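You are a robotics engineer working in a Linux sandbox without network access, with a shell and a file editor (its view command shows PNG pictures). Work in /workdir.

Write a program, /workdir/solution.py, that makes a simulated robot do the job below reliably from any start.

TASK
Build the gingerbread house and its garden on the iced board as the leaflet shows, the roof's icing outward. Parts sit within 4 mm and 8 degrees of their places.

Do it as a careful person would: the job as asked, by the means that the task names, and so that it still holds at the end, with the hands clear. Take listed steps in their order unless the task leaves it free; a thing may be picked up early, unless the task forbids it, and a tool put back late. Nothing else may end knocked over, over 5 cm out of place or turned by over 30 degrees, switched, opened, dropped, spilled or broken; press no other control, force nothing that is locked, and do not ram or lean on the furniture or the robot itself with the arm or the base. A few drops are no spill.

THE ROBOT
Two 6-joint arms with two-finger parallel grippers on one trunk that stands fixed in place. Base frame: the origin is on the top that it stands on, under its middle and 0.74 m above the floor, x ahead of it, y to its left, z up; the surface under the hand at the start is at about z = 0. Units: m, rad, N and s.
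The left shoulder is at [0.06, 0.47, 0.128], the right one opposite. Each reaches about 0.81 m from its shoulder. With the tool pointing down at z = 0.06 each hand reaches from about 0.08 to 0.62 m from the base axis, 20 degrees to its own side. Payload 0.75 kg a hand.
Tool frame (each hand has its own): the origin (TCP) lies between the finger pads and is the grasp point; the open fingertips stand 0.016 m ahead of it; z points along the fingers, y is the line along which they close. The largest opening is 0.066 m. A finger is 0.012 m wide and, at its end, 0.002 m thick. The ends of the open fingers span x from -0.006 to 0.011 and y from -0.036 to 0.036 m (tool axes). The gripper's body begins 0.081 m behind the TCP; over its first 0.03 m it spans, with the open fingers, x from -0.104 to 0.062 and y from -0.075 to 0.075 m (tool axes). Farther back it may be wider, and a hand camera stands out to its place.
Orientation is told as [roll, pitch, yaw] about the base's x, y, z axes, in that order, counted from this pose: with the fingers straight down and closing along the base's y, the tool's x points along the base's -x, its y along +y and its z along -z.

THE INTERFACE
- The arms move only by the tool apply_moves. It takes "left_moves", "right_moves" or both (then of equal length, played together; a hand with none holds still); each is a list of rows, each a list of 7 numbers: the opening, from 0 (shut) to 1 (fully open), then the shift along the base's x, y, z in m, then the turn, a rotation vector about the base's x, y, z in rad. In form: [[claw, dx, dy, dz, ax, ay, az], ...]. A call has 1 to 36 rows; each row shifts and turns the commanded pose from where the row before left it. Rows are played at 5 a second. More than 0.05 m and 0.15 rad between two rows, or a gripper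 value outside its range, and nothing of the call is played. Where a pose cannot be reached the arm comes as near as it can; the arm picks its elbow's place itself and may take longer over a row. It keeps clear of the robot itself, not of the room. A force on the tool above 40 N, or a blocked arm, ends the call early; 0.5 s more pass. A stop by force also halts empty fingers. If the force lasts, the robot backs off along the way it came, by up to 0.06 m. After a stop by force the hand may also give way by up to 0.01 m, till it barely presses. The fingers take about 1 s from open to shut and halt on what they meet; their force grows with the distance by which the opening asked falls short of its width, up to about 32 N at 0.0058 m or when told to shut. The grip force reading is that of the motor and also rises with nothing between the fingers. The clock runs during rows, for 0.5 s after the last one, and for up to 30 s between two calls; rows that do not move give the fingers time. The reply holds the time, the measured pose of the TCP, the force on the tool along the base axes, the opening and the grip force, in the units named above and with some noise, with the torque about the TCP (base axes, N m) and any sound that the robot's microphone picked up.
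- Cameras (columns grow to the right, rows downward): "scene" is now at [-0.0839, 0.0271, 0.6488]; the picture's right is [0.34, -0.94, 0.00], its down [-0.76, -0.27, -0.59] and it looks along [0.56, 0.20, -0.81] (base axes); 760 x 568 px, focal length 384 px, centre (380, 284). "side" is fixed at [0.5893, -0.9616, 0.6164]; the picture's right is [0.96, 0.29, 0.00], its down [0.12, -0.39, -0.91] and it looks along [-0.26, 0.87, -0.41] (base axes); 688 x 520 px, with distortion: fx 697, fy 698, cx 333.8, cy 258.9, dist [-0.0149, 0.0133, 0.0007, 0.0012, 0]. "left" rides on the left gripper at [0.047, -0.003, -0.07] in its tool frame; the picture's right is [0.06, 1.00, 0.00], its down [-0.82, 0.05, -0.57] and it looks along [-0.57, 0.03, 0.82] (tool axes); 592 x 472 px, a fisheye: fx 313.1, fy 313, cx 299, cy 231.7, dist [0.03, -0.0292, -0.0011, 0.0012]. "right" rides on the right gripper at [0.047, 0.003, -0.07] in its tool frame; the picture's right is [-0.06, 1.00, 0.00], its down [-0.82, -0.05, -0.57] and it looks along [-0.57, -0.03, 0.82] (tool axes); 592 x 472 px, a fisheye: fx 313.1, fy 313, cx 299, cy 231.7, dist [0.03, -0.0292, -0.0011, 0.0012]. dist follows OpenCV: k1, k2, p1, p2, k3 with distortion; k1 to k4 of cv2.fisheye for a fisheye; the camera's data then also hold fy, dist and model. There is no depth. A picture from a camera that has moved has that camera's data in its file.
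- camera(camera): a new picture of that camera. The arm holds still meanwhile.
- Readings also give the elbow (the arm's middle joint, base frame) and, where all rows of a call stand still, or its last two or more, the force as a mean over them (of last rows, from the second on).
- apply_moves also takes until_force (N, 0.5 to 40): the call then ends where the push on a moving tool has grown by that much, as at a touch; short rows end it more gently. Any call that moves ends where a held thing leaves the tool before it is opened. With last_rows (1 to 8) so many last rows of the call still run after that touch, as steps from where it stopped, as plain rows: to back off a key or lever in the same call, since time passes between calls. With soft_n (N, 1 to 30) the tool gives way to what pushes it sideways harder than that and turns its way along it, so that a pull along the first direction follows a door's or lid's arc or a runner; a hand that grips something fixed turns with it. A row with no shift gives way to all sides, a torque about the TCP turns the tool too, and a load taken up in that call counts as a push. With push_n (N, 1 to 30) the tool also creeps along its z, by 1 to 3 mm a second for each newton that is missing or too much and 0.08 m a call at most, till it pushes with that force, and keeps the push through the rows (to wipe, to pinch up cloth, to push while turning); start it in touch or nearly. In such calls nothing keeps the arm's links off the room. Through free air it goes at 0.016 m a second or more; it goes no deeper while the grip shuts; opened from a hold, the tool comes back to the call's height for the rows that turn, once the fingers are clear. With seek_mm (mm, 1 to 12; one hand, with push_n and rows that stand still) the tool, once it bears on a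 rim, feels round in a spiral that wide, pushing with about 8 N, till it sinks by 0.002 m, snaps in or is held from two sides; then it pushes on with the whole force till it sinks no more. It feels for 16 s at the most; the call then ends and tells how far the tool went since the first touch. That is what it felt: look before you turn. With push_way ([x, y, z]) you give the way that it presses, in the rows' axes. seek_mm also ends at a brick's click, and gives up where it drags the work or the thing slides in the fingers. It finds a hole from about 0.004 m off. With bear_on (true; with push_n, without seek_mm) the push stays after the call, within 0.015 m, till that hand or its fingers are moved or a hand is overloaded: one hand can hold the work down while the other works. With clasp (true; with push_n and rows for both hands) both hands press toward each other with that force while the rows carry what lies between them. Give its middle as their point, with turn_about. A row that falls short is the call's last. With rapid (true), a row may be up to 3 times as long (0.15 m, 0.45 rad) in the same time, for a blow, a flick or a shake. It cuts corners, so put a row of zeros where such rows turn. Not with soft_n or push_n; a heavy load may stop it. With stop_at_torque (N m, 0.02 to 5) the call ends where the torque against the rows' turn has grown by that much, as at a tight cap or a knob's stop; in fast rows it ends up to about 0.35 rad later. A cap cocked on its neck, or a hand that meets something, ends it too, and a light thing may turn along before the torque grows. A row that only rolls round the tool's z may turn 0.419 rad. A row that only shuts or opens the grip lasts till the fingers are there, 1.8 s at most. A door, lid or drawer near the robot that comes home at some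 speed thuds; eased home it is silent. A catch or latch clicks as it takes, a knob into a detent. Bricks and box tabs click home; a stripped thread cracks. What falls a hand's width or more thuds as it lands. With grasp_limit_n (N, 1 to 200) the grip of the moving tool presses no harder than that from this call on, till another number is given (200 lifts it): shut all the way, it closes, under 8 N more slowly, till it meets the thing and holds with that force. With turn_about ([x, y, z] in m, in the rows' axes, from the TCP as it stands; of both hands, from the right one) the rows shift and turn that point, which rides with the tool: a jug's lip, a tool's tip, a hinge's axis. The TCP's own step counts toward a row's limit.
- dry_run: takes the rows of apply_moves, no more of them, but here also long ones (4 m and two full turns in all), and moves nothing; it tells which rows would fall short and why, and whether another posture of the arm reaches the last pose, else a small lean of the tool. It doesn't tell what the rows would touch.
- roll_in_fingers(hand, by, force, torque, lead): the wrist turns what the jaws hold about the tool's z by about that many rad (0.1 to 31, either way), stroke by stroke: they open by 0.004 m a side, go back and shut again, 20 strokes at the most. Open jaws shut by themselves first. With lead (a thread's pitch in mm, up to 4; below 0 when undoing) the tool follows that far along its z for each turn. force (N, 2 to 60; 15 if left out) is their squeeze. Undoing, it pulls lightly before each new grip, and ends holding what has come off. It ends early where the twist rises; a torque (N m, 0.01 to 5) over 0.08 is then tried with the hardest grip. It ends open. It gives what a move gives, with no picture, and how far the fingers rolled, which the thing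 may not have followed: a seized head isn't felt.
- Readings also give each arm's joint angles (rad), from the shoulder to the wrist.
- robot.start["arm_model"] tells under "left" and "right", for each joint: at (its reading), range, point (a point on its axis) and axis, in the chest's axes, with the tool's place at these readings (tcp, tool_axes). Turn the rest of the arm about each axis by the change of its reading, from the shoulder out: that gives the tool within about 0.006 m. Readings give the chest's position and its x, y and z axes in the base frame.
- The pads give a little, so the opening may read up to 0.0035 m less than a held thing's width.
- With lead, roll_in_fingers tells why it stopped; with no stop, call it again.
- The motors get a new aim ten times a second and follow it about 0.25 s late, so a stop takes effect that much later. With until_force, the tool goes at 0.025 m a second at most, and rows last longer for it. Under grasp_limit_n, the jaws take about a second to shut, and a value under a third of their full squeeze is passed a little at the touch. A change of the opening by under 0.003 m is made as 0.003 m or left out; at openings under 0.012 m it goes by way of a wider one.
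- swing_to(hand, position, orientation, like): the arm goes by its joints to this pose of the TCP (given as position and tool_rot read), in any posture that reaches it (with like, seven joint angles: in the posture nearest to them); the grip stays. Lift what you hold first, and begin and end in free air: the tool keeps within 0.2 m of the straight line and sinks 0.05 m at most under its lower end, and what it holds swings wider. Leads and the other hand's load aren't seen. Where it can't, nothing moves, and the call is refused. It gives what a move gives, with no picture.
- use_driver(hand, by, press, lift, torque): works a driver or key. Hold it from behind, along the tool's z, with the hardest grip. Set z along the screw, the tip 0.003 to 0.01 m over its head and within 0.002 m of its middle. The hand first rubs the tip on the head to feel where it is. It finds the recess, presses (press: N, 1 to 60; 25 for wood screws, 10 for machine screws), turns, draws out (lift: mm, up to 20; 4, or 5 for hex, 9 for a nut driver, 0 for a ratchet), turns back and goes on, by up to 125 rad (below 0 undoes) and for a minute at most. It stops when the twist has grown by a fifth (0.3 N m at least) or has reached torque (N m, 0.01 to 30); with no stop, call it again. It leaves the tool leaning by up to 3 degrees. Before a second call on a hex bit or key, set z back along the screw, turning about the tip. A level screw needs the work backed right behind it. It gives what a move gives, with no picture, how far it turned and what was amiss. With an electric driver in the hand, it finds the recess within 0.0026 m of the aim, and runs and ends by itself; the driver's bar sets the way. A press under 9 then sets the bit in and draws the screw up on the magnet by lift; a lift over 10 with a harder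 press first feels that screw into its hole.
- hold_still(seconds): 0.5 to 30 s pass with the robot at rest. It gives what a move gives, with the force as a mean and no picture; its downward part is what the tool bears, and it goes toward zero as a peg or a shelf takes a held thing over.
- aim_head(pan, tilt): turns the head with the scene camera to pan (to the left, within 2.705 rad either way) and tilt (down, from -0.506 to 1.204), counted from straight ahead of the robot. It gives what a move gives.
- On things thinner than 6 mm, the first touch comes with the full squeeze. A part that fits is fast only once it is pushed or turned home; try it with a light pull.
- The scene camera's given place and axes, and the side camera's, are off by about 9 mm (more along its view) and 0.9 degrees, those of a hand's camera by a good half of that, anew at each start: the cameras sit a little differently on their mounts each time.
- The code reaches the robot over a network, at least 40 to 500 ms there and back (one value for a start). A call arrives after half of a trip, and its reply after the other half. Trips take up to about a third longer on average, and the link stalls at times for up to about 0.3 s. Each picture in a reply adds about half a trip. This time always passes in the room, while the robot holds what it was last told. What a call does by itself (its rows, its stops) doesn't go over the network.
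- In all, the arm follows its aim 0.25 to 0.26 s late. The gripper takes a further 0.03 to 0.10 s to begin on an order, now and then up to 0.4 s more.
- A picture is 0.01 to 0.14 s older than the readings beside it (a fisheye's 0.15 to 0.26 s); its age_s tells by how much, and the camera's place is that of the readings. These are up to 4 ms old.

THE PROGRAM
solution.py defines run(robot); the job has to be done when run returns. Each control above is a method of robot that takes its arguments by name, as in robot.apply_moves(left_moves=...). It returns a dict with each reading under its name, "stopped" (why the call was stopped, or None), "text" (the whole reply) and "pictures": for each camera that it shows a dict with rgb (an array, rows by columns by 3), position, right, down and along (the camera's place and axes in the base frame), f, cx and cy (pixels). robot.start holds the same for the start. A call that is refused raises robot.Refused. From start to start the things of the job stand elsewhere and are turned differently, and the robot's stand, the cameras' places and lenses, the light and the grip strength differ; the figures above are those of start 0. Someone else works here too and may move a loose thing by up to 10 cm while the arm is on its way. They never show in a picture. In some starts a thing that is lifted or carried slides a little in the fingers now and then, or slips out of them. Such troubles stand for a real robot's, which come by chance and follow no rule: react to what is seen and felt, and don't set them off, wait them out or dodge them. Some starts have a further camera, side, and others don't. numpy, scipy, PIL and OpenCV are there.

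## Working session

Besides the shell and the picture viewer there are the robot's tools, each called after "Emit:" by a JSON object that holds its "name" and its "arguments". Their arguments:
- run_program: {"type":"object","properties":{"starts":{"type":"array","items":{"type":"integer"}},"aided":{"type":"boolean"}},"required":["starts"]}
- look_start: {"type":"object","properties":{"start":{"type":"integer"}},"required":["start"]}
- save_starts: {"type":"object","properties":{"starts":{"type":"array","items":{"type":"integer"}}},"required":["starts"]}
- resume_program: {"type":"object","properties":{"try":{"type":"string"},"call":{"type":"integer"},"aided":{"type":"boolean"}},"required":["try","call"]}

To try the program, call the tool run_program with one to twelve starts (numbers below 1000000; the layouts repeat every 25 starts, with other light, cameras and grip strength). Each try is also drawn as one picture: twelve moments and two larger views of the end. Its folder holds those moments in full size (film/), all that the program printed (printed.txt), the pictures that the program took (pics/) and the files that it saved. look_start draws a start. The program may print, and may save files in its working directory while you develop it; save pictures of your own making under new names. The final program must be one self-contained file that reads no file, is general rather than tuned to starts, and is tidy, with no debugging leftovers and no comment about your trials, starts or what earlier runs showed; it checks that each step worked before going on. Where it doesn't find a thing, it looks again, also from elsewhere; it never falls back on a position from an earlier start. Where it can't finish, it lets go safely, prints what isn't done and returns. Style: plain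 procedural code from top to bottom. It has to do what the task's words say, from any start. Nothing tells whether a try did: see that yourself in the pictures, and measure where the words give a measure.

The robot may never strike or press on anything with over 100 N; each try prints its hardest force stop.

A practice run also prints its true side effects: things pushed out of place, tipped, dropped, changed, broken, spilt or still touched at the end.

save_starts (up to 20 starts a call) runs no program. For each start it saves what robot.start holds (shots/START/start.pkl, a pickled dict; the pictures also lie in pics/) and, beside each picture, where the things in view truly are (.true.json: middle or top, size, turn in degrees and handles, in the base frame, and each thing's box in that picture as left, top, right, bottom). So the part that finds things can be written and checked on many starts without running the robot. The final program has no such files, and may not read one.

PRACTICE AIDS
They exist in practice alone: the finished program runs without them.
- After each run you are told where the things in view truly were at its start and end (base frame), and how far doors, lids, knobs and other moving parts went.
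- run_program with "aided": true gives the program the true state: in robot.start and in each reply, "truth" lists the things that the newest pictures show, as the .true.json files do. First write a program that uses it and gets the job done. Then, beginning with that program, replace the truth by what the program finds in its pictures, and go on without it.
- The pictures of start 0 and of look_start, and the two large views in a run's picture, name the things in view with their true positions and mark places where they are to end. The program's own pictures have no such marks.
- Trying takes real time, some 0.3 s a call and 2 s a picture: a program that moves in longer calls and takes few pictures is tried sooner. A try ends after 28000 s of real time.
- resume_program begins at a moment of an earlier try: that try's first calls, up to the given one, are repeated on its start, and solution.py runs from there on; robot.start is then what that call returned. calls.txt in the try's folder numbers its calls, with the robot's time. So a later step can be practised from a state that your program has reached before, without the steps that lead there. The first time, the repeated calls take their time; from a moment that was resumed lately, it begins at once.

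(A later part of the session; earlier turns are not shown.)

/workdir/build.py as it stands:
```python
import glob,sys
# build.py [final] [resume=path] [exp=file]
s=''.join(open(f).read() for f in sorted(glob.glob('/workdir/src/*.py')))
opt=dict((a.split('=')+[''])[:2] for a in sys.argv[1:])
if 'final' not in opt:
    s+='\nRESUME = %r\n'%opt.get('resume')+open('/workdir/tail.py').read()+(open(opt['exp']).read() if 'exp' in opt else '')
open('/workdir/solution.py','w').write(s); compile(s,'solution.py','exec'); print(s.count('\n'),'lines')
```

```bash
cd /workdir; wc -l src/*.py tail.py build.py; cat src/a_base.py src/b_shapes.py
```

```text
  189 src/a_base.py
  208 src/b_shapes.py
  226 src/c_vision.py
  241 src/d_world.py
  228 src/e_motion.py
  159 src/f_look.py
  141 src/g_plan.py
  211 src/h_skills.py
   90 src/z_main.py
  127 tail.py
    7 build.py
 1827 total
"""Build the gingerbread house and its garden on the iced board.

Every thing is known by its shape and is found by fitting that shape's edges to the pictures of the hand
cameras.  Lengths are in metres and angles in radians unless a name or a comment says otherwise; a pose
is a 4 x 4 matrix.
"""
from functools import cache
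from itertools import product

import cv2
import numpy as np
from scipy.linalg import block_diag
from scipy.ndimage import gaussian_filter1d, map_coordinates
from scipy.spatial import cKDTree
from scipy.spatial.transform import Rotation

MM = 0.001
DEG = np.pi / 180
HANDS = ("left", "right")
inv = np.linalg.inv
norm = np.linalg.norm


class Record:
    """A bundle of named values."""

    def __init__(self, **values):
        vars(self).update(values)


class Trouble(Exception):
    """A step could not be done."""


# ---------------------------------------------------------------- poses

def shift(x=0.0, y=0.0, z=0.0):
    pose = np.eye(4)
    pose[:3, 3] = x, y, z
    return pose


def turn(axis, angle):
    i, j = {"x": (1, 2), "y": (2, 0), "z": (0, 1)}[axis]
    pose = np.eye(4)
    pose[i, i] = pose[j, j] = np.cos(angle)
    pose[j, i] = np.sin(angle)
    pose[i, j] = -pose[j, i]
    return pose


def from_vector(vector):
    """The pose for a shift and a rotation vector."""
    pose = shift(*vector[:3])
    pose[:3, :3] = cv2.Rodrigues(np.array(vector[3:], float))[0]
    return pose


def to_vector(pose):
    return np.r_[pose[:3, 3], Rotation.from_matrix(pose[:3, :3]).as_rotvec()]


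def from_axes(x, z, origin):
    """The pose with this z axis and with its x axis as near to x as can be."""
    z = unit(np.array(z, float))
    x = unit(np.array(x, float) - z * np.dot(x, z))
    pose = shift(*origin)
    pose[:3, :3] = np.c_[x, np.cross(z, x), z]
    return pose


def apply(pose, points):
    return np.asarray(points) @ pose[:3, :3].T + pose[:3, 3]


def unit(vectors):
    return vectors / (norm(vectors, axis=-1, keepdims=True) + 1e-12)


def heading(pose):
    return np.arctan2(pose[1, 0], pose[0, 0])


def levelled(pose):
    """The same place and heading, standing flat on the table."""
    return shift(pose[0, 3], pose[1, 3]) @ turn("z", heading(pose))


def apart(a, b):
    """The distance and the angle between two poses."""
    difference = to_vector(inv(a) @ b)
    return norm(difference[:3]), norm(difference[3:])


# ---------------------------------------------------------------- arm kinematics

SHOULDER = {"left": np.array([0.06, 0.47, 0.128]), "right": np.array([0.06, -0.47, 0.128])}
JOINT_SIGN = {"left": np.array([-1, 1, 1, -1, 1, -1]), "right": np.ones(6)}
JOINT_LOW = np.array([-2.5, -1.75, 0.6, -2.0, 0.22, -2.97])      # short of a straight elbow or wrist
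JOINT_HIGH = np.array([2.5, 1.17, 3.0, 2.0, 2.15, 2.97])
UPPER_ARM, UPPER_BEND, FOREARM, WRIST_TO_TCP = np.hypot(0.06, 0.3), np.arctan2(0.06, 0.3), 0.3, 0.2
DOWN = np.diag([-1.0, 1.0, -1.0, 1.0])


def links(hand, q):
    """The poses of the elbow, the wrist and the tool at the joint angles q."""
    elbow = shift(*SHOULDER[hand]) @ turn("z", q[0]) @ turn("y", q[1]) @ shift(0.06, 0, 0.3) @ turn("y", q[2])
    wrist = elbow @ shift(z=FOREARM) @ turn("z", q[3]) @ turn("y", q[4])
    return elbow, wrist, wrist @ turn("z", q[5]) @ shift(z=WRIST_TO_TCP)


def forward(hand, q):
    return links(hand, q)[2]


def inverse(hand, tool, near=None):
    """The joint angles for a tool pose, elbow up, or None where the wrist is out of reach.

    With near, they are those of the same posture; otherwise the wrist bends downward."""
    wrist = tool[:3, 3] - WRIST_TO_TCP * tool[:3, 2] - SHOULDER[hand]
    reach = norm(wrist)
    bend = (reach ** 2 - UPPER_ARM ** 2 - FOREARM ** 2) / (2 * UPPER_ARM * FOREARM)
    if abs(bend) > 1:
        return None
    bend = np.arccos(bend)
    lead = np.arctan2(FOREARM * np.sin(bend), UPPER_ARM + FOREARM * np.cos(bend))
    q = np.zeros(6)
    q[:3] = np.arctan2(wrist[1], wrist[0]), np.arccos(wrist[2] / reach) - lead - UPPER_BEND, bend + UPPER_BEND
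    rest = (turn("z", q[0]) @ turn("y", q[1] + q[2]))[:3, :3].T @ tool[:3, :3]
    options = []
    for s in (1, -1):
        q[3:] = (np.arctan2(s * rest[1, 2], s * rest[0, 2]), s * np.arccos(np.clip(rest[2, 2], -1, 1)),
                 np.arctan2(s * rest[2, 1], -s * rest[2, 0]))
        options.append(q.copy() if near is None else near + (q - near + np.pi) % (2 * np.pi) - np.pi)
    return options[0] if near is None else min(options, key=lambda option: norm(option - near))


# ---------------------------------------------------------------- cameras

def fisheye_gain(k, angle):
    square = angle * angle
    return 1 + square * (k[0] + square * (k[1] + square * (k[2] + square * k[3])))


def project(view, points):
    """The pixels of points that are given in the camera's frame."""
    if view.fisheye:
        radius = np.hypot(points[..., 0], points[..., 1]) + 1e-12
        angle = np.minimum(np.arctan2(radius, points[..., 2]), 1.5)
        scale = angle * fisheye_gain(view.dist, angle) / radius
    else:
        scale = 1 / np.maximum(points[..., 2], 1e-3)
    return points[..., :2] * scale[..., None] * view.focal + view.centre


def pixels(view, points):
    """The pixels of points that are given in the base frame."""
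    return project(view, apply(inv(view.pose), points))


def rays(view, spots):
    """Unit directions through pixels, in the base frame."""
    flat = (np.asarray(spots, float) - view.centre) / view.focal
    radius = norm(flat, axis=-1, keepdims=True) + 1e-12
    angle = radius if view.fisheye else np.arctan(radius)
    for _ in range(8 if view.fisheye else 0):
        angle = np.minimum(radius / fisheye_gain(view.dist, angle), 1.5)
    return np.concatenate([flat / radius * np.sin(angle), np.cos(angle)], -1) @ view.pose[:3, :3].T


def in_frame(view, spots, border=4):
    height, width = view.rgb.shape[:2]
    inside = ((spots > border) & (spots < (width - 1 - border, height - 1 - border))).all(-1)
    return inside & (norm(spots - view.centre, axis=-1) < 318) if view.fisheye else inside


def sample(image, spots, order=1):
    if image.ndim == 3:
        return np.stack([sample(image[..., c], spots, order) for c in range(image.shape[2])], -1)
    return map_coordinates(image, [spots[..., 1], spots[..., 0]], order=order, mode="nearest")


def make_view(picture):
    rgb = np.asarray(picture["rgb"], np.float32)
    return Record(rgb=rgb, hidden=np.zeros(rgb.shape[:2], np.uint8),
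                  pose=from_axes(picture["right"], picture["along"], picture["position"]),
                  fisheye=picture.get("model") == "fisheye", dist=picture.get("dist"),
                  focal=np.array([picture["f"], picture.get("fy", picture["f"])]),
                  centre=np.array([picture["cx"], picture["cy"]]))


# ---------------------------------------------------------------- shapes
# A shape has a body (an outline in x and z, drawn out along y), points on its surface, and edges.
# Each row of edges holds a point, the normals of the two faces that meet there, and two colour cues, of which
# either may show.  A cue weighs the step in log red, green and blue from outside an edge to inside it.

CUES = {"brown": (2.8, 0, -2.8), "wood": (5.0, 0, -5.0), "green": (-3.3, 3.3, 0), "red": (2.5, -2.5, 0),
        "yellow": (0, 2.5, -2.5), "dark": (-1.1, -1.1, -1.1), "white": (0, 3.0, 3.0),
        "striped": (0, -5.0, 5.0, 2.5, -2.5, 0)}
UP = np.array([0.0, 0.0, 1.0])


def spaced(a, b, step):
    """Points at the middles of equal pieces of the line from a to b."""
    a, b = np.array(a, float), np.array(b, float)
    count = max(1, int(round(norm(b - a) / step)))
    return a + (np.arange(count)[:, None] + 0.5) / count * (b - a)


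def edge_rows(points_mm, face_a, face_b, cue):
    cues = np.resize(CUES[cue], (2, 3))
    return np.hstack(np.broadcast_arrays(np.asarray(points_mm) * MM, face_a, face_b, *cues))


def mark_rows(points_mm, outward, cue, facing=UP):
    """Edges of something flat that is drawn on a face."""
    return edge_rows(points_mm, facing + 0.001 * outward, 0.001 * outward - facing, cue)


def moved_edges(pose, edges):
    turned = edges[:, :9].reshape(-1, 3, 3) @ pose[:3, :3].T
    turned[:, 0] += pose[:3, 3]
    return np.c_[turned.reshape(-1, 9), edges[:, 9:]]


def oblong_mark(x, y, length, width, cue="dark", z=16):
    corners = np.array([(-length, -width), (length, -width), (length, width), (-length, width)]) / 2 + (x, y)
    rows = []
    for a, b in zip(corners, np.roll(corners, -1, 0)):
        outward = unit(np.array([b[1] - a[1], a[0] - b[0], 0]))
        rows.append(mark_rows(spaced((*a, z), (*b, z), 4), outward, cue))
    return np.vstack(rows)


def round_mark(x, y, radius, z=16):
    angles = np.arange(8) * np.pi / 4
    outward = np.c_[np.cos(angles), np.sin(angles), 0 * angles]
    return mark_rows(outward * radius + (x, y, z), outward, "dark")


def mirrored(half):
    return np.array(half + [(-x, z) for x, z in half[::-1] if x], float)


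def arc(x, z, radius, first, last, count):
    angles = np.linspace(first, last, count) * DEG
    return list(zip(x + radius * np.cos(angles), z + radius * np.sin(angles)))


def prism(half_outline, thickness, cue, step=2.5):
    """A plate from the right half of its outline, listed anticlockwise, in mm."""
    outline, y = mirrored(half_outline), thickness / 2
    corners = np.c_[outline[:, 0], 0 * outline[:, 0], outline[:, 1]]
    runs = unit(np.roll(corners, -1, 0) - corners)
    rims, across = np.cross(runs, (0, -1, 0)), np.array([0, 1.0, 0])
    edges, surface = [], []
    for k, (a, b) in enumerate(zip(corners, np.roll(corners, -1, 0))):
        for side in (across, -across):
            edges.append(edge_rows(spaced(a, b, step) + side * y, side, rims[k], cue))
        if runs[k] @ rims[k - 1] < 0:
            edges.append(edge_rows(spaced(a - across * (y - 1), a + across * (y - 1), step * 0.6),
                                   rims[k - 1], rims[k], cue))
        for depth in np.linspace(-y, y, 2 + int(thickness / step / 1.4)):
            surface.append(np.vstack([a, spaced(a, b, 1.4 * step)]) + across * depth)
    low, high = outline.min(0), outline.max(0)
    surface += [[(x, -y, z), (x, y, z)] for x in np.arange(low[0], high[0], 1.4 * step)
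                for z in np.arange(low[1], high[1], 1.4 * step)
                if cv2.pointPolygonTest(np.float32(outline), (x, z), True) > 1]
    return Record(outline=outline * MM, half=y * MM, cue=cue, round=False, height=high[1] * MM,
                  edges=np.vstack(edges), surface=np.vstack(surface) * MM)


def lathe(pieces):
    """A round thing about z from pieces, each a list of (radius, z) in mm with the cue of its outline, if any."""
    angles = np.arange(24) * np.pi / 12
    radial = np.c_[np.cos(angles), np.sin(angles), 0 * angles]
    between = unit(radial + np.roll(radial, 1, 0))
    edges, surface = [], []
    for profile, cue in pieces:
        profile = np.array(profile, float)
        runs = unit(np.diff(profile, axis=0))
        facets = [between * run[1] - UP * run[0] for run in runs]
        for k, facet in enumerate(facets):
            for radius, z in spaced(profile[k], profile[k + 1], 2.5):
                surface.append(radial[::3] * radius + UP * z)
                if cue:
                    edges.append(edge_rows(radial * radius + UP * z, facet, np.roll(facet, -1, 0), cue))
            if k and cue:
                edges.append(edge_rows(between * profile[k, 0] + UP * profile[k, 1], facets[k - 1], facet, cue))
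    outline = mirrored([corner for profile, _ in pieces for corner in profile]) * MM
    return Record(outline=outline, half=outline[:, 0].max(), cue=cue, round=True,
                  height=outline[:, 1].max(), edges=np.vstack(edges), surface=np.vstack(surface) * MM)


def slab(width, length, height, cue):
    return prism([(width / 2, 0), (width / 2, height)], length, cue, step=4)


def board():
    """A red base under white icing, with the slots, the holes and the stones of the path."""
    shape = slab(280, 210, 16, "red")
    shape.edges = np.vstack([shape.edges[shape.edges[:, 2] == 0], oblong_mark(0, 0, 280, 210, "white")]
                            + [oblong_mark(x, 32, 7.4, 126.4) for x in (-43, 43)]
                            + [oblong_mark(x, 20, 34.4, 7.4) for x in (-107, 107)]
                            + [oblong_mark(-58, -75, 38.4, 7.4), oblong_mark(58, -75, 67.4, 7.4)]
                            + [round_mark(x, -72, 2.7) for x in (-122, 122)]
                            + [round_mark(4 * (-1) ** k, -28 - 16 * k, 6) for k in range(5)])
    return shape


def notch(x, mouth, root):
    """A slot for a crossing plate, met from the left at the bottom or from the right at the top."""
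    s = np.sign(root - mouth)
    side = [(-6.7, mouth), (-3.7, mouth + 3 * s), (-3.7, root)]
    return [(x + s * dx, z) for dx, z in side + [(-dx, z) for dx, z in side[::-1]]]


def gable(door):
    return prism(door + notch(43, 0, 37) + [(60, 0), (60, 50.5), (71, 66.6), (65.9, 71.7), (61, 66.8), (4.8, 123)], 6, "brown")


def lollipop(colour):
    collar = [(2, 8), (7.4, 8), (7.4, 11), (4, 14), (2, 14)]
    return lathe([([(0, 0), (2, 0), (2, 8)], None), (collar, colour), ([(2, 14), (2, 46)], None),
                  (arc(0, 57, 11, -80, 90, 13), colour)])


WALL = prism([(62, 0), (62, 80)] + notch(43, 80, 43), 6, "brown")
DOOR_GABLE = gable(arc(0, 36.5, 14.5, 75, 0, 6) + [(14.5, 0)])
WINDOW_GABLE = gable([])
ROOF = prism([(62, 0), (62, 84)], 6, "brown")
LOWER_TREE = prism([(16, 0), (16, 16), (28, 16), (16, 36), (22.5, 36), (11.5, 58)] + notch(0, 58, 32.5)[:3], 6, "green")
POINTED_TREE = prism(notch(0, 0, 27)[3:] + [(16, 0), (16, 8), (28, 8), (16, 28), (22.5, 28), (10.5, 50), (15.2, 50),
                                            (0, 76)], 6, "green")
MAN = prism([(18, 0), (18, 8.5), (9.8, 27.5), (9.8, 36)] + arc(19.5, 41.2, 5.1, -90, 90, 7) + [(6, 46.6), (6, 50.5)]
            + arc(0, 59, 10.4, -40, 70, 7) + [(0, 69.5)], 6, "brown")
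FENCE = prism([(32.5, 0), (32.5, 35), (26, 43), (19.5, 35), (13, 43), (6.5, 35), (0, 43)], 6, "brown")
STICK = lathe([([(0, 0), (6, 0), (6, 120), (0, 120)], "striped")])
LOLLIPOPS = {"yellow": lollipop("yellow"), "red": lollipop("red")}

BOARD = board()
RACK = slab(156, 240, 19.5, "wood")
TRAY = slab(165, 240, 20, "wood")


def leaflet():
    sheet, lean = prism([(210, 0), (210, 297)], 1, "white", step=6), turn("x", -30 * DEG)
    return Record(outline=None, cue="white", edges=moved_edges(lean, sheet.edges), surface=apply(lean, sheet.surface))


LEAFLET = leaflet()


def box(x, y, z):
    return np.array(list(product(x, y, z))) * MM


def box_surface(x, y, z, step):
    ticks = [np.linspace(low, high, 2 + int((high - low) / step)) for low, high in (x, y, z)]
    return np.array([p for p in product(*ticks) if p[0] in x or p[1] in y or p[2] in z]) * MM


def tube(a, b, radius):
    angles = np.arange(20) * np.pi / 10
    ring = apply(from_axes((0.3, 0.9, 0.1), np.subtract(b, a), (0, 0, 0)), np.c_[np.cos(angles), np.sin(angles), 0 * angles])
    return (spaced(a, b, 0.012)[:, None] + radius * ring).reshape(-1, 3)


# The hand in the tool's frame, in mm: a finger's corners, its sharp edges, its cross-sections (z, x from, x to,
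# y from, y to), and the boxes of the rail, the camera, the housing on the far side and the wrist.
FINGER = np.array([(-1.6, 0, 15.1), (9, 0, 15.1), (8.6, 2.4, 15), (-1.6, 2.4, 15), (-25, 6.5, -50), (-21, 26.5, -42),
                   (19.8, 26.5, -42), (21, 5.7, -42), (28, 7, -54), (28, 30, -54), (-25, 30, -54), (-25, 8, -68),
                   (20, 30, -68)]) * MM
FINGER_LINES = [((-2.3, 0.15, 12), (-24.3, 6.3, -48), (-1, 0, 0)), ((1, 0, 15.1), (7, 0, 15.1), (0, -0.5, 1)),
                ((9, 3.4, 11.8), (17.6, 21.7, -30.8), (1, 1, 0.3))]
FINGER_SECTIONS = np.array([(-70, -27, 28, 8, 30), (-55, -27, 28, 7, 30), (-42, -22, 20, 5.7, 26.5), (15.1, -1.6, 9, 0, 2.4)])
HAND_BOXES = [((-22, 22), (-75, 75), (-110, -81)), ((22, 62), (-13, 13), (-100, -68)),
              ((-104, -60), (-30, 30), (-135, -95)), ((-60, -28), (-15, 15), (-150, -115)),
              ((-28, 28), (-30, 30), (-165, -110))]
PINCH_X = 3.7 * MM


def finger(points, gap, side):
    """Points of a finger, moved to their places at this gap."""
    return (points + (0, gap / 2, 0)) * (1, side, 1)


@cache
def hand_surface(gap_mm):
    """Points on the hand, each with the room that it needs around it."""
    points = []
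    for z in (15.1, 12, 9, 5, 1, -4, -10, -16, -23, -32, -42, -55, -68):
        x0, x1, y0, y1 = (np.interp(z, FINGER_SECTIONS[:, 0], column) for column in FINGER_SECTIONS.T[1:])
        points.append(box(np.linspace(x0, x1, 3 + (z < 0)), np.linspace(y0, y1, 2 + (z < -20)), [z]))
    points = np.vstack([finger(np.vstack(points), gap_mm * MM, side) for side in (1, -1)]
                       + [box_surface(*sides, 16) for sides in HAND_BOXES])
    return points, np.interp(points[:, 2], (-0.08, -0.01), (0.007, 0))
```

```bash
cd /workdir; cat src/c_vision.py src/d_world.py
```

```text
# ---------------------------------------------------------------- fitting shapes to pictures

RANDOM = np.random.default_rng(0)
CELL = 0.004


def spread(shift_mm, turn_deg, about=(0, 0, 0)):
    """The covariance of a pose that may be shifted, and turned about a point, by so much."""
    sizes = np.r_[np.broadcast_to(shift_mm, 3) * MM, np.broadcast_to(turn_deg, 3) * DEG]
    return carried(shift(*about), np.diag(sizes ** 2))


def adjoint(pose):
    rotation = pose[:3, :3]
    return np.block([[rotation, np.cross(pose[:3, 3], rotation.T).T], [np.zeros((3, 3)), rotation]])


def carried(pose, covariance):
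    """A covariance, told in the frame in which its own frame has this pose."""
    return adjoint(pose) @ covariance @ adjoint(pose).T


def cover(view, points, margin=4):
    """Mark what a convex body takes up in the picture as hidden."""
    points = np.vstack([(1 - t) * points[:, None] + t * points[None] for t in (0, 0.25, 0.5)]).reshape(-1, 3)
    points = apply(inv(view.pose), points)
    if (points[:, 2] > 0.005).any():
        hull = cv2.convexHull(np.int32(project(view, points[points[:, 2] > 0.005])))
        cv2.fillConvexPoly(view.hidden, hull, 1)
        cv2.polylines(view.hidden, [hull], True, 1, 2 * margin)


def hits(shape, pose, eye, points, beyond):
    """Which rays from the eye pass through the body before they reach their points, or at all if beyond."""
    eye, points = apply(inv(pose), eye), apply(inv(pose), points)
    ray = points - eye + 1e-12
    enter, leave = np.sort([(y - eye[1]) / ray[:, 1] for y in (-shape.half, shape.half)], 0)
    enter, leave = np.maximum(enter, 0), np.minimum(leave, np.inf if beyond else 1)
    corner, run = shape.outline - eye[::2], np.roll(shape.outline, -1, 0) - shape.outline
    area = np.outer(ray[:, 0], run[:, 1]) - np.outer(ray[:, 2], run[:, 0]) + 1e-18
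    reach = (corner[:, 0] * run[:, 1] - corner[:, 1] * run[:, 0]) / area
    part = (np.outer(ray[:, 2], corner[:, 0]) - np.outer(ray[:, 0], corner[:, 1])) / area
    crossing = (part >= 0) & (part < 1)
    before, within = (crossing & (reach < enter[:, None])).sum(1), (crossing & (reach < leave[:, None])).sum(1)
    return (enter < leave) & ((before % 2 == 1) | (within > before))


def contour(view, edges, pose, bodies):
    """The edges that show as outlines, with their pixels and with how these follow a small move of the pose.

    Each body that may hide them is (shape, pose, margin in pixels, whether it also blinds edges before it)."""
    eye = view.pose[:3, 3]
    to_eye = unit(apply(inv(pose), eye) - edges[:, :3])
    a, b = (edges[:, 3:6] * to_eye).sum(1), (edges[:, 6:9] * to_eye).sum(1)
    index = np.flatnonzero(a * b < 0)
    outward = unit(edges[index, 3:6] * abs(b[index, None]) + edges[index, 6:9] * abs(a[index, None]))
    points, step = apply(pose, edges[index, :3]), outward @ pose[:3, :3].T
    spots = pixels(view, points)
    way = (pixels(view, points + 1e-5 * step) - spots) / 1e-5
    gain = norm(way, axis=1, keepdims=True) + 1e-9
    shown = in_frame(view, spots) & ((points - eye) @ view.pose[:3, 2] > 0.02) & (sample(view.hidden, spots, 0) == 0)
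    for shape, place, margin, beyond in bodies:
        for offset in {0.3, margin, -margin} - {0}:
            probes = points + step / gain * offset
            shown[shown] = ~hits(shape, place, eye, probes[shown] + 0.004 * (eye - probes[shown]), beyond)
    slope = gain * np.c_[outward, np.cross(edges[index, :3], outward)]
    return Record(index=index[shown], spots=spots[shown], way=(way / gain)[shown], slope=slope[shown],
                  cues=edges[index[shown], 9:])


def responses(view, outline, reach):
    """Along each outline's normal, in half pixels: how well each place fits the cue, and its sharpness."""
    steps = np.arange(-2 * reach - 8, 2 * reach + 9) / 2
    colours = sample(view.rgb, outline.spots[:, None] + steps[:, None] * outline.way[:, None])
    level = np.log(gaussian_filter1d(colours, 1.2, axis=1) + 12) @ outline.cues.reshape(-1, 2, 3).transpose(0, 2, 1)
    fitting = np.clip(level[:, 4:-12] - level[:, 12:-4], 0, 1).max(2)
    sharpness = norm(gaussian_filter1d(colours, 1.5, axis=1, order=1), axis=2)
    left, middle, right = sharpness[:, 7:-9], sharpness[:, 8:-8], sharpness[:, 9:-7]
    peak = (middle > left) & (middle >= right)
    offsets = steps[8:-8] + 0.25 * (left - right) / np.minimum(left - 2 * middle + right, -1e-6)
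    return peak * fitting * np.clip(middle / 2.5, 0, 1), offsets


def doubts(slope, covariance):
    """By how many pixels each outline is uncertain."""
    return np.sqrt(((slope @ covariance) * slope).sum(1))


def best_guess(strength, slope, centre, covariance, reach):
    """The move that brings most outlines onto edges, found by drawing ever closer guesses.

    Outlines that alone tell about some direction count for more."""
    belief, best, scatter = inv(covariance), centre, covariance
    worth = doubts(slope, inv(belief + slope.T @ slope)) ** 2 + 3 / len(slope)
    blurs = np.array([1.6, 2.5, 4, 7, 12, 20])
    tables = np.stack([np.minimum(gaussian_filter1d(strength, blur, axis=1, mode="constant") * blur * 2.5, 1)
                       for blur in blurs])
    rows = np.arange(len(slope))
    for _ in range(7):
        table = tables[np.minimum(np.searchsorted(blurs, 0.7 * doubts(slope, scatter)), 5), rows]
        guesses = best + RANDOM.standard_normal((600, 6)) @ np.linalg.cholesky(scatter).T
        columns = np.clip(np.rint(2 * (guesses @ slope.T + reach)), 0, 4 * reach).astype(int)
        score = 8 * table[rows, columns] @ worth - 0.5 * doubts(guesses - centre, belief) ** 2
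        elite = guesses[np.argsort(-score)[:30]]
        best, scatter = elite[:8].mean(0), np.cov(elite.T) * 1.4 + 1e-6 * covariance
    return best


def fit(view, edges, prior, covariance, others=(), own=()):
    """Fit a pose to the picture, from a prior pose and its covariance.

    Gives the pose, the picture's information about it, how the picture pulls it from the prior, and the
    count and share of the outlines that were found."""
    pose, swell = prior, 0.0
    for stage, shrink in enumerate((1, 0.4, 0.15, 0, 0, 0)):
        bodies = list(others) + [(shape, pose @ place, margin, beyond) for shape, place, margin, beyond in own]
        outline = contour(view, edges, pose, bodies)
        if len(outline.spots) < 6:
            return Record(count=0, share=0.0)
        reach = int(np.clip(3 * shrink * doubts(outline.slope, covariance).max(), 3, 60))
        strength, offsets = responses(view, outline, reach)
        back = to_vector(inv(pose) @ prior)
        if shrink:
            some = slice(None, None, 1 + len(strength) // 200)
            pose = pose @ from_vector(best_guess(strength[some], outline.slope[some], back * (stage == 0),
                                                 covariance * shrink ** 2, reach))
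            continue
        rows, width = np.arange(len(strength)), 2.5 / (stage - 2)
        columns = np.argmax(strength * np.exp(-0.5 * (offsets / (width + 1)) ** 2), 1)
        strength, offsets = strength[rows, columns], offsets[rows, columns]
        strength *= strength > 0.3
        slope, move = np.c_[outline.slope, np.ones(len(rows))], np.r_[np.zeros(6), swell]
        belief = block_diag(inv(covariance), 1 / 0.25 ** 2)
        for _ in range(4):
            misfit = offsets - slope @ move
            weights = strength / (1 + (misfit / (0.45 * width)) ** 2) ** 2 / (0.3 ** 2 * (1 + len(rows) / 60))
            normal = slope.T * weights @ slope
            move = np.linalg.solve(normal + belief, slope.T * weights @ offsets + belief @ np.r_[back, 0])
        pose, swell = pose @ from_vector(move[:6]), move[6]
    found = (strength > 0) & (abs(misfit) < 0.8)
    information = normal[:6, :6] - np.outer(normal[6, :6], normal[6, :6]) / (normal[6, 6] + belief[6, 6])
    return Record(pose=pose, information=information, pull=inv(covariance) @ to_vector(inv(prior) @ pose),
                  count=found.sum(), share=found.mean(), outline=outline, misfit=misfit, found=found, swell=swell)


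def standing_scores(view, edges, around, span, headings):
    """How well a picture shows a thing that stands flat, for each heading and each cell within a span of a point."""
    inner, border = int(span / CELL), int(abs(edges[:, :2]).max() * 1.42 / CELL) + 2
    ticks = np.arange(-inner - border, inner + border + 1) * CELL
    grid = np.stack(np.meshgrid(around[0] + ticks, around[1] + ticks, [0.0], indexing="ij"), -1)[:, :, 0]
    logs = np.log(cv2.GaussianBlur(view.rgb, (0, 0), 1.2) + 12)

    @cache
    def from_above(level):
        spots = np.float32(pixels(view, grid + UP * level * 0.005))
        shown = np.uint8(in_frame(view, spots) & (sample(view.hidden, spots, 0) == 0))
        return cv2.remap(logs, spots[..., 0], spots[..., 1], cv2.INTER_LINEAR), cv2.erode(shown, np.ones((3, 3)))

    @cache
    def evidence(level, cue, twelfth):
        picture, shown = from_above(level)
        along_x, along_y = np.gradient(picture @ np.float32(cue))
        fall = -2.5 * (along_x * np.cos(twelfth * np.pi / 6) + along_y * np.sin(twelfth * np.pi / 6))
        across = 2.5 * np.hypot(along_x, along_y)
        near = cv2.dilate(np.float32(np.clip(fall, 0, 1) * (fall > 0.85 * across) * shown), np.ones((3, 3)))
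        return cv2.GaussianBlur(near, (0, 0), 0.8) - np.float32(0.25) * shown

    size = 2 * inner + 1
    scores = np.zeros((len(headings), size, size), np.float32)
    for score, angle in zip(scores, headings):
        turned = moved_edges(turn("z", angle), edges)
        to_eye = unit(view.pose[:3, 3] - turned[:, :3] - (*around[:2], 0))
        a, b = (turned[:, 3:6] * to_eye).sum(1), (turned[:, 6:9] * to_eye).sum(1)
        outward = turned[:, 3:6] * abs(b[:, None]) + turned[:, 6:9] * abs(a[:, None])
        keys = np.rint(np.c_[turned[:, :2] / CELL + border, turned[:, 2] / 0.005,
                             np.arctan2(outward[:, 1], outward[:, 0]) * 6 / np.pi]).astype(int)
        index = np.flatnonzero(a * b < 0)
        for k in index[np.linspace(0, len(index) - 1, 220).astype(int)]:
            i, j, level, twelfth = keys[k]
            score += evidence(level, tuple(edges[k, 9:12]), twelfth % 12)[i:i + size, j:j + size]
    return scores


def search(views, edges, around, span, headings):
    """The likeliest places for a thing that stands flat within a span of a point, best first."""
    scores, best = sum(standing_scores(view, edges, around, span, headings) for view in views), []
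    for k in np.argsort(-scores.max((1, 2))):
        cell = np.subtract(np.unravel_index(scores[k].argmax(), scores[k].shape), int(span / CELL))
        pose = shift(*(around[:2] + cell * CELL)) @ turn("z", headings[k])
        if all(max(np.divide(apart(pose, other), (0.015, 8 * DEG))) > 1 for other in best):
            best.append(pose)
    return best[:4]


def coloured(view, colour):
    """Where a picture shows a lollipop's colour."""
    red, green, blue = np.log(cv2.GaussianBlur(view.rgb, (0, 0), 0.8) + 12).transpose(2, 0, 1)
    if colour == "red":
        return (red - green > 0.55) & (green - blue < 0.45 * (red - green) - 0.05) & (view.hidden == 0)
    return (green - blue > 0.7) & (red - green < 0.4 * (green - blue)) & (red > green - 0.05) & (view.hidden == 0)


def lying_lollipops(view, colour):
    """Poses of lollipops that would explain round spots of their colour."""
    mask = coloured(view, colour)
    count, labels, stats, centres = cv2.connectedComponentsWithStats(np.uint8(mask))
    poses = []
    for k in range(1, count):
        ray, (_, _, width, height, area) = rays(view, centres[k]), stats[k]
        if area < 25 or ray[2] > -0.3 or not 0.65 < width / height < 1.55 or area < 0.55 * width * height:
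            continue
        distances = (np.array([0.011, 0.03]) - view.pose[2, 3]) / ray[2]
        wrong = abs(np.log(np.sqrt(area / np.pi) * distances / view.focal[0] / 0.011))
        if wrong.min() > 0.22:
            continue
        ball = view.pose[:3, 3] + ray * distances[np.argmin(wrong)]
        angles = np.arange(90) * 4 * DEG
        ways = np.c_[np.cos(angles), np.sin(angles), 0.09 + 0 * angles]
        collars = sample(cv2.GaussianBlur(np.float32(mask & (labels != k)), (0, 0), width / 6),
                         pixels(view, ball - 0.0455 * ways))
        if collars.max() > 0.15:
            way = unit(ways[np.argmax(collars)])
            poses.append(from_axes(UP, way, ball - 0.057 * way))
    return poses


# ---------------------------------------------------------------- what is known about the room
# Things form a tree: each has a pose (local) on another thing or on the table.  One Kalman filter holds the
# errors of all these poses together with the errors of the arms' joint readings.

world = Record()
FLEX = spread(0.5, 0.2, (0, 0, -0.1))               # how far a hand strays from where its joints put it
NUDGE = spread((2, 2, 0.01), (0.01, 0.01, 1))       # how far a touch shifts a thing that stands on the table
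ANYWHERE = spread((50, 50, 0.3), (0.05, 0.05, 20))
IN_SLOT = spread((0.7, 0.4, 0.2), (1, 0.1, 0.3))    # how a part may stand in a slot
LYING = spread((1.5, 2, 2), (3, 3, 0.01), (0, 0, 0.04))


def add_thing(name, shape=None, on=None, local=None, covariance=ANYWHERE, **more):
    first = len(world.covariance)
    world.covariance = block_diag(world.covariance, covariance)
    world.things.append(Record(name=name, shape=shape, on=on, local=local, leeway=covariance,
                               rows=slice(first, first + 6), **more))
    return world.things[-1]


def where(thing):
    return thing.local if thing.on is None else where(thing.on) @ thing.local


def is_found(thing):
    return thing.local is not None and (thing.on is None or is_found(thing.on))


def solids(but=()):
    return [thing for thing in world.things if thing.shape and is_found(thing) and thing not in but]


def load_of(arm):
    return next((thing for thing in solids() if thing.on is arm), None)


def put(thing, on, local, covariance, leeway=None):
    """Begin anew with what is known about a thing; its leeway is how it may move there unnoticed."""
    thing.on, thing.local, thing.leeway = on, local, covariance if leeway is None else leeway
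    world.covariance[thing.rows] = world.covariance[:, thing.rows] = 0
    loosen(thing, covariance)


def loosen(thing, covariance):
    world.covariance[thing.rows, thing.rows] += covariance


def influence(thing):
    """How each error shifts and turns the thing, in the base frame."""
    matrix = np.zeros((6, len(world.covariance))) if thing.on is None else influence(thing.on)
    matrix[:, thing.rows] = getattr(thing, "axes", adjoint(where(thing)))
    return matrix


def relative(thing, other):
    """How each error shifts and turns the thing as seen from the other, in the thing's frame."""
    return adjoint(inv(where(thing))) @ (influence(thing) - influence(other))


def doubt(thing, other):
    rows = relative(thing, other)
    return rows @ world.covariance @ rows.T


def pose_arm(arm):
    """Work out an arm's joint angles and pose from its reading."""
    arm.q = arm.reading + arm.offsets
    arm.on.local = forward(arm.name, arm.q)
    nudged = [forward(arm.name, arm.q + 1e-6 * joint) @ inv(arm.on.local) for joint in np.eye(6)]
    arm.on.axes = np.array([(*pose[:3, 3], pose[2, 1], pose[0, 2], pose[1, 0]) for pose in nudged]).T / 1e-6


def note_joints(arm, reading):
    """Take in a new reading; the farther the hand has gone, the less is known of its flex."""
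    distance, angle = apart(forward(arm.name, arm.reading), forward(arm.name, reading))
    kept = np.exp(-(distance + 0.15 * angle) / 0.2)
    world.covariance[arm.rows] *= kept
    world.covariance[:, arm.rows] *= kept
    loosen(arm, (1 - kept ** 2) * FLEX)
    arm.local, arm.reading = from_vector(kept * to_vector(arm.local)), reading
    pose_arm(arm)


def tool_reading(reply, hand):
    pose = shift(*reply[hand + "_position"])
    pose[:3, :3] = Rotation.from_euler("xyz", reply[hand + "_tool_rot"]).as_matrix()
    return pose @ DOWN


def joint_reading(reply, hand):
    rough = np.array(reply[hand + "_joint angles"])[[0, 1, 3, 4, 5, 6]] * JOINT_SIGN[hand]
    fine = inverse(hand, tool_reading(reply, hand), rough)
    return rough if fine is None else fine


def correct(errors):
    for thing in world.things:
        if thing.local is not None:
            thing.local = thing.local @ from_vector(errors[thing.rows])
    for arm in world.arms:
        arm.offsets = arm.offsets + errors[arm.on.rows]
        pose_arm(arm)


def blur_of(thing):
    """The error that is left in a fit however many outlines it has."""
    return spread(0.1, 0.1, thing.shape.surface.mean(0) if thing.shape else (0, 0, 0)) * (9 if stock(thing) else 1)


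def surprise(view, thing, result):
    """How far a fit lies from what was expected, in squared standard deviations."""
    pull = result.information @ to_vector(inv(where(thing)) @ result.pose) + result.pull
    expected = doubt(thing, view.arm.camera) + blur_of(thing)
    return pull @ np.linalg.solve(result.information @ expected @ result.information + result.information
                                  + 1e-3 * inv(expected), pull)


def absorb(view, thing, result):
    """Correct all that is known by a fit."""
    camera, total = view.arm.camera, np.zeros(len(world.covariance))
    seen = inv(view.pose) @ result.pose
    for _ in range(3):
        rows = relative(thing, camera)
        expected = rows @ world.covariance @ rows.T + blur_of(thing)
        gain = world.covariance @ rows.T @ inv(np.eye(6) + result.information @ expected)
        miss = to_vector(inv(where(thing)) @ where(camera) @ seen) + rows @ total
        step = gain @ (result.information @ miss + result.pull) - total
        correct(step)
        total += step
    world.covariance -= gain @ result.information @ rows @ world.covariance
    world.covariance = (world.covariance + world.covariance.T) / 2
    view.pose = where(camera)


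# ---------------------------------------------------------------- seeing things

def stock(thing):
    """The parts that stand in the rack or the tray."""
    return [part for part in world.parts if part.on is thing] if thing in (world.rack, world.tray) else []


def figure(thing):
    """The edges by which a thing is known, and those of its own bodies that may hide them."""
    edges = np.vstack([thing.shape.edges] + [moved_edges(part.local, part.shape.edges) for part in stock(thing)])
    own = [(part.shape, part.local, 0, True) for part in stock(thing) if not part.shape.round]
    if thing in world.parts and not thing.shape.round:
        return edges, [(thing.shape, np.eye(4), 0, True)]
    return edges, own + [(thing.shape, np.eye(4), 0, False)] * bool(own)


def in_the_way(thing):
    """The bodies that may hide a thing's edges, or lie behind them in the same colour."""
    return [(other.shape, where(other), 3 * (other in world.parts), other.shape.cue == thing.shape.cue and other in world.parts)
            for other in solids([thing] + stock(thing)) if other.shape.outline is not None]


def mask_hands(view, tool, gap):
    """Hide what the camera's own fingers and the other arm take up in a view."""
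    other = view.arm.other
    view.hidden = np.zeros_like(view.hidden)
    view.hidden[425:] = 1
    for side in (1, -1):
        cover(view, apply(tool, finger(FINGER, gap, side)))
        cover(view, apply(where(other), finger(FINGER, other.gap, side)))
    for sides in HAND_BOXES:
        cover(view, apply(where(other), box(*sides)))
    elbow, wrist, _ = links(other.name, other.q)
    cover(view, apply(elbow, box((-35, 35), (-40, 40), (0, 320))))
    cover(view, apply(wrist, box((-35, 35), (-35, 35), (-20, 50))))


def photograph(arm):
    view = make_view(world.robot.camera(camera=arm.name)["pictures"][arm.name])
    note_joints(arm, inverse(arm.name, view.pose @ inv(arm.mount), arm.reading))
    view.arm, view.readings, view.gap = arm, [each.reading for each in world.arms], arm.gap
    view.pose = where(arm.camera)
    mask_hands(view, where(arm), arm.gap)
    arm.view = view
    return view


def is_good(result, count=25, share=0.5):
    return result.count >= count and result.share >= share


def sight(view, thing):
    """Look for a thing in a view where it should be, or moved within its leeway, and learn from it.

    It counts as moved only if it fits clearly better so.  A hand's own camera sees its load too nearly edge-on
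    to tell that."""
    (edges, own), own_load = figure(thing), thing.on is view.arm
    count, clear = 20 if thing in world.parts else 45, 0.72 if stock(thing) else 0.82
    expected = 2 * (doubt(thing, view.arm.camera) + blur_of(thing))
    results = []
    for slack in (0,) if own_load else (0.05, 1, 1, 4):
        result = fit(view, edges, where(thing), expected + slack * thing.leeway, in_the_way(thing), own)
        if is_good(result, count, 0.6):
            result.moved = surprise(view, thing, result) > 20
            if not result.moved or result.share > 0.9 * clear and not own_load:
                results.append(result)
                if result.share > clear and not result.moved:
                    break
    if not results:
        return False
    result = max(results, key=lambda each: each.count * each.share / (1.3 if each.moved else 1))
    if result.moved:
        loosen(thing, 4 * thing.leeway)
    absorb(view, thing, result)
    return True


def sight_fingers(view):
    """Learn from the fingers' edges how the camera sits on its hand."""
    arm, rows = view.arm, []
    eye = arm.camera.local[:3, 3]
    for side, (a, b, outward) in product((1, -1), FINGER_LINES):
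        a, b = finger(np.array([a, b]) * MM, view.gap, side)
        normal = unit(np.cross(b - a, eye - a))
        normal *= np.sign(normal @ np.multiply(outward, (1, side, 1)))
        rows.append(mark_rows(spaced(a / MM, b / MM, 1.2), normal, "dark", unit(eye - a)))
    bare = Record(**{**vars(view), "hidden": np.zeros_like(view.hidden)})
    result = fit(bare, np.vstack(rows), where(arm), 2 * (doubt(arm, arm.camera) + blur_of(arm)))
    if is_good(result, 60, 0.5):
        absorb(view, arm, result)
    mask_hands(view, where(arm), view.gap)


def discover(view, thing, around, span, headings, count):
    """Search a view for a thing that stands on the table."""
    (edges, own), camera = figure(thing), view.arm.camera
    shaky = influence(camera) @ world.covariance @ influence(camera).T
    results = [fit(view, edges, pose, spread(4, (0.1, 0.1, 2)) + carried(inv(pose), shaky), in_the_way(thing), own)
               for pose in search([view], edges, around, span, headings)]
    result = max(results, key=lambda each: each.count * each.share)
    if not is_good(result, count, 0.6):
        return False
    put(thing, None, levelled(result.pose), ANYWHERE, NUDGE)
    absorb(view, thing, result)
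    return True
```

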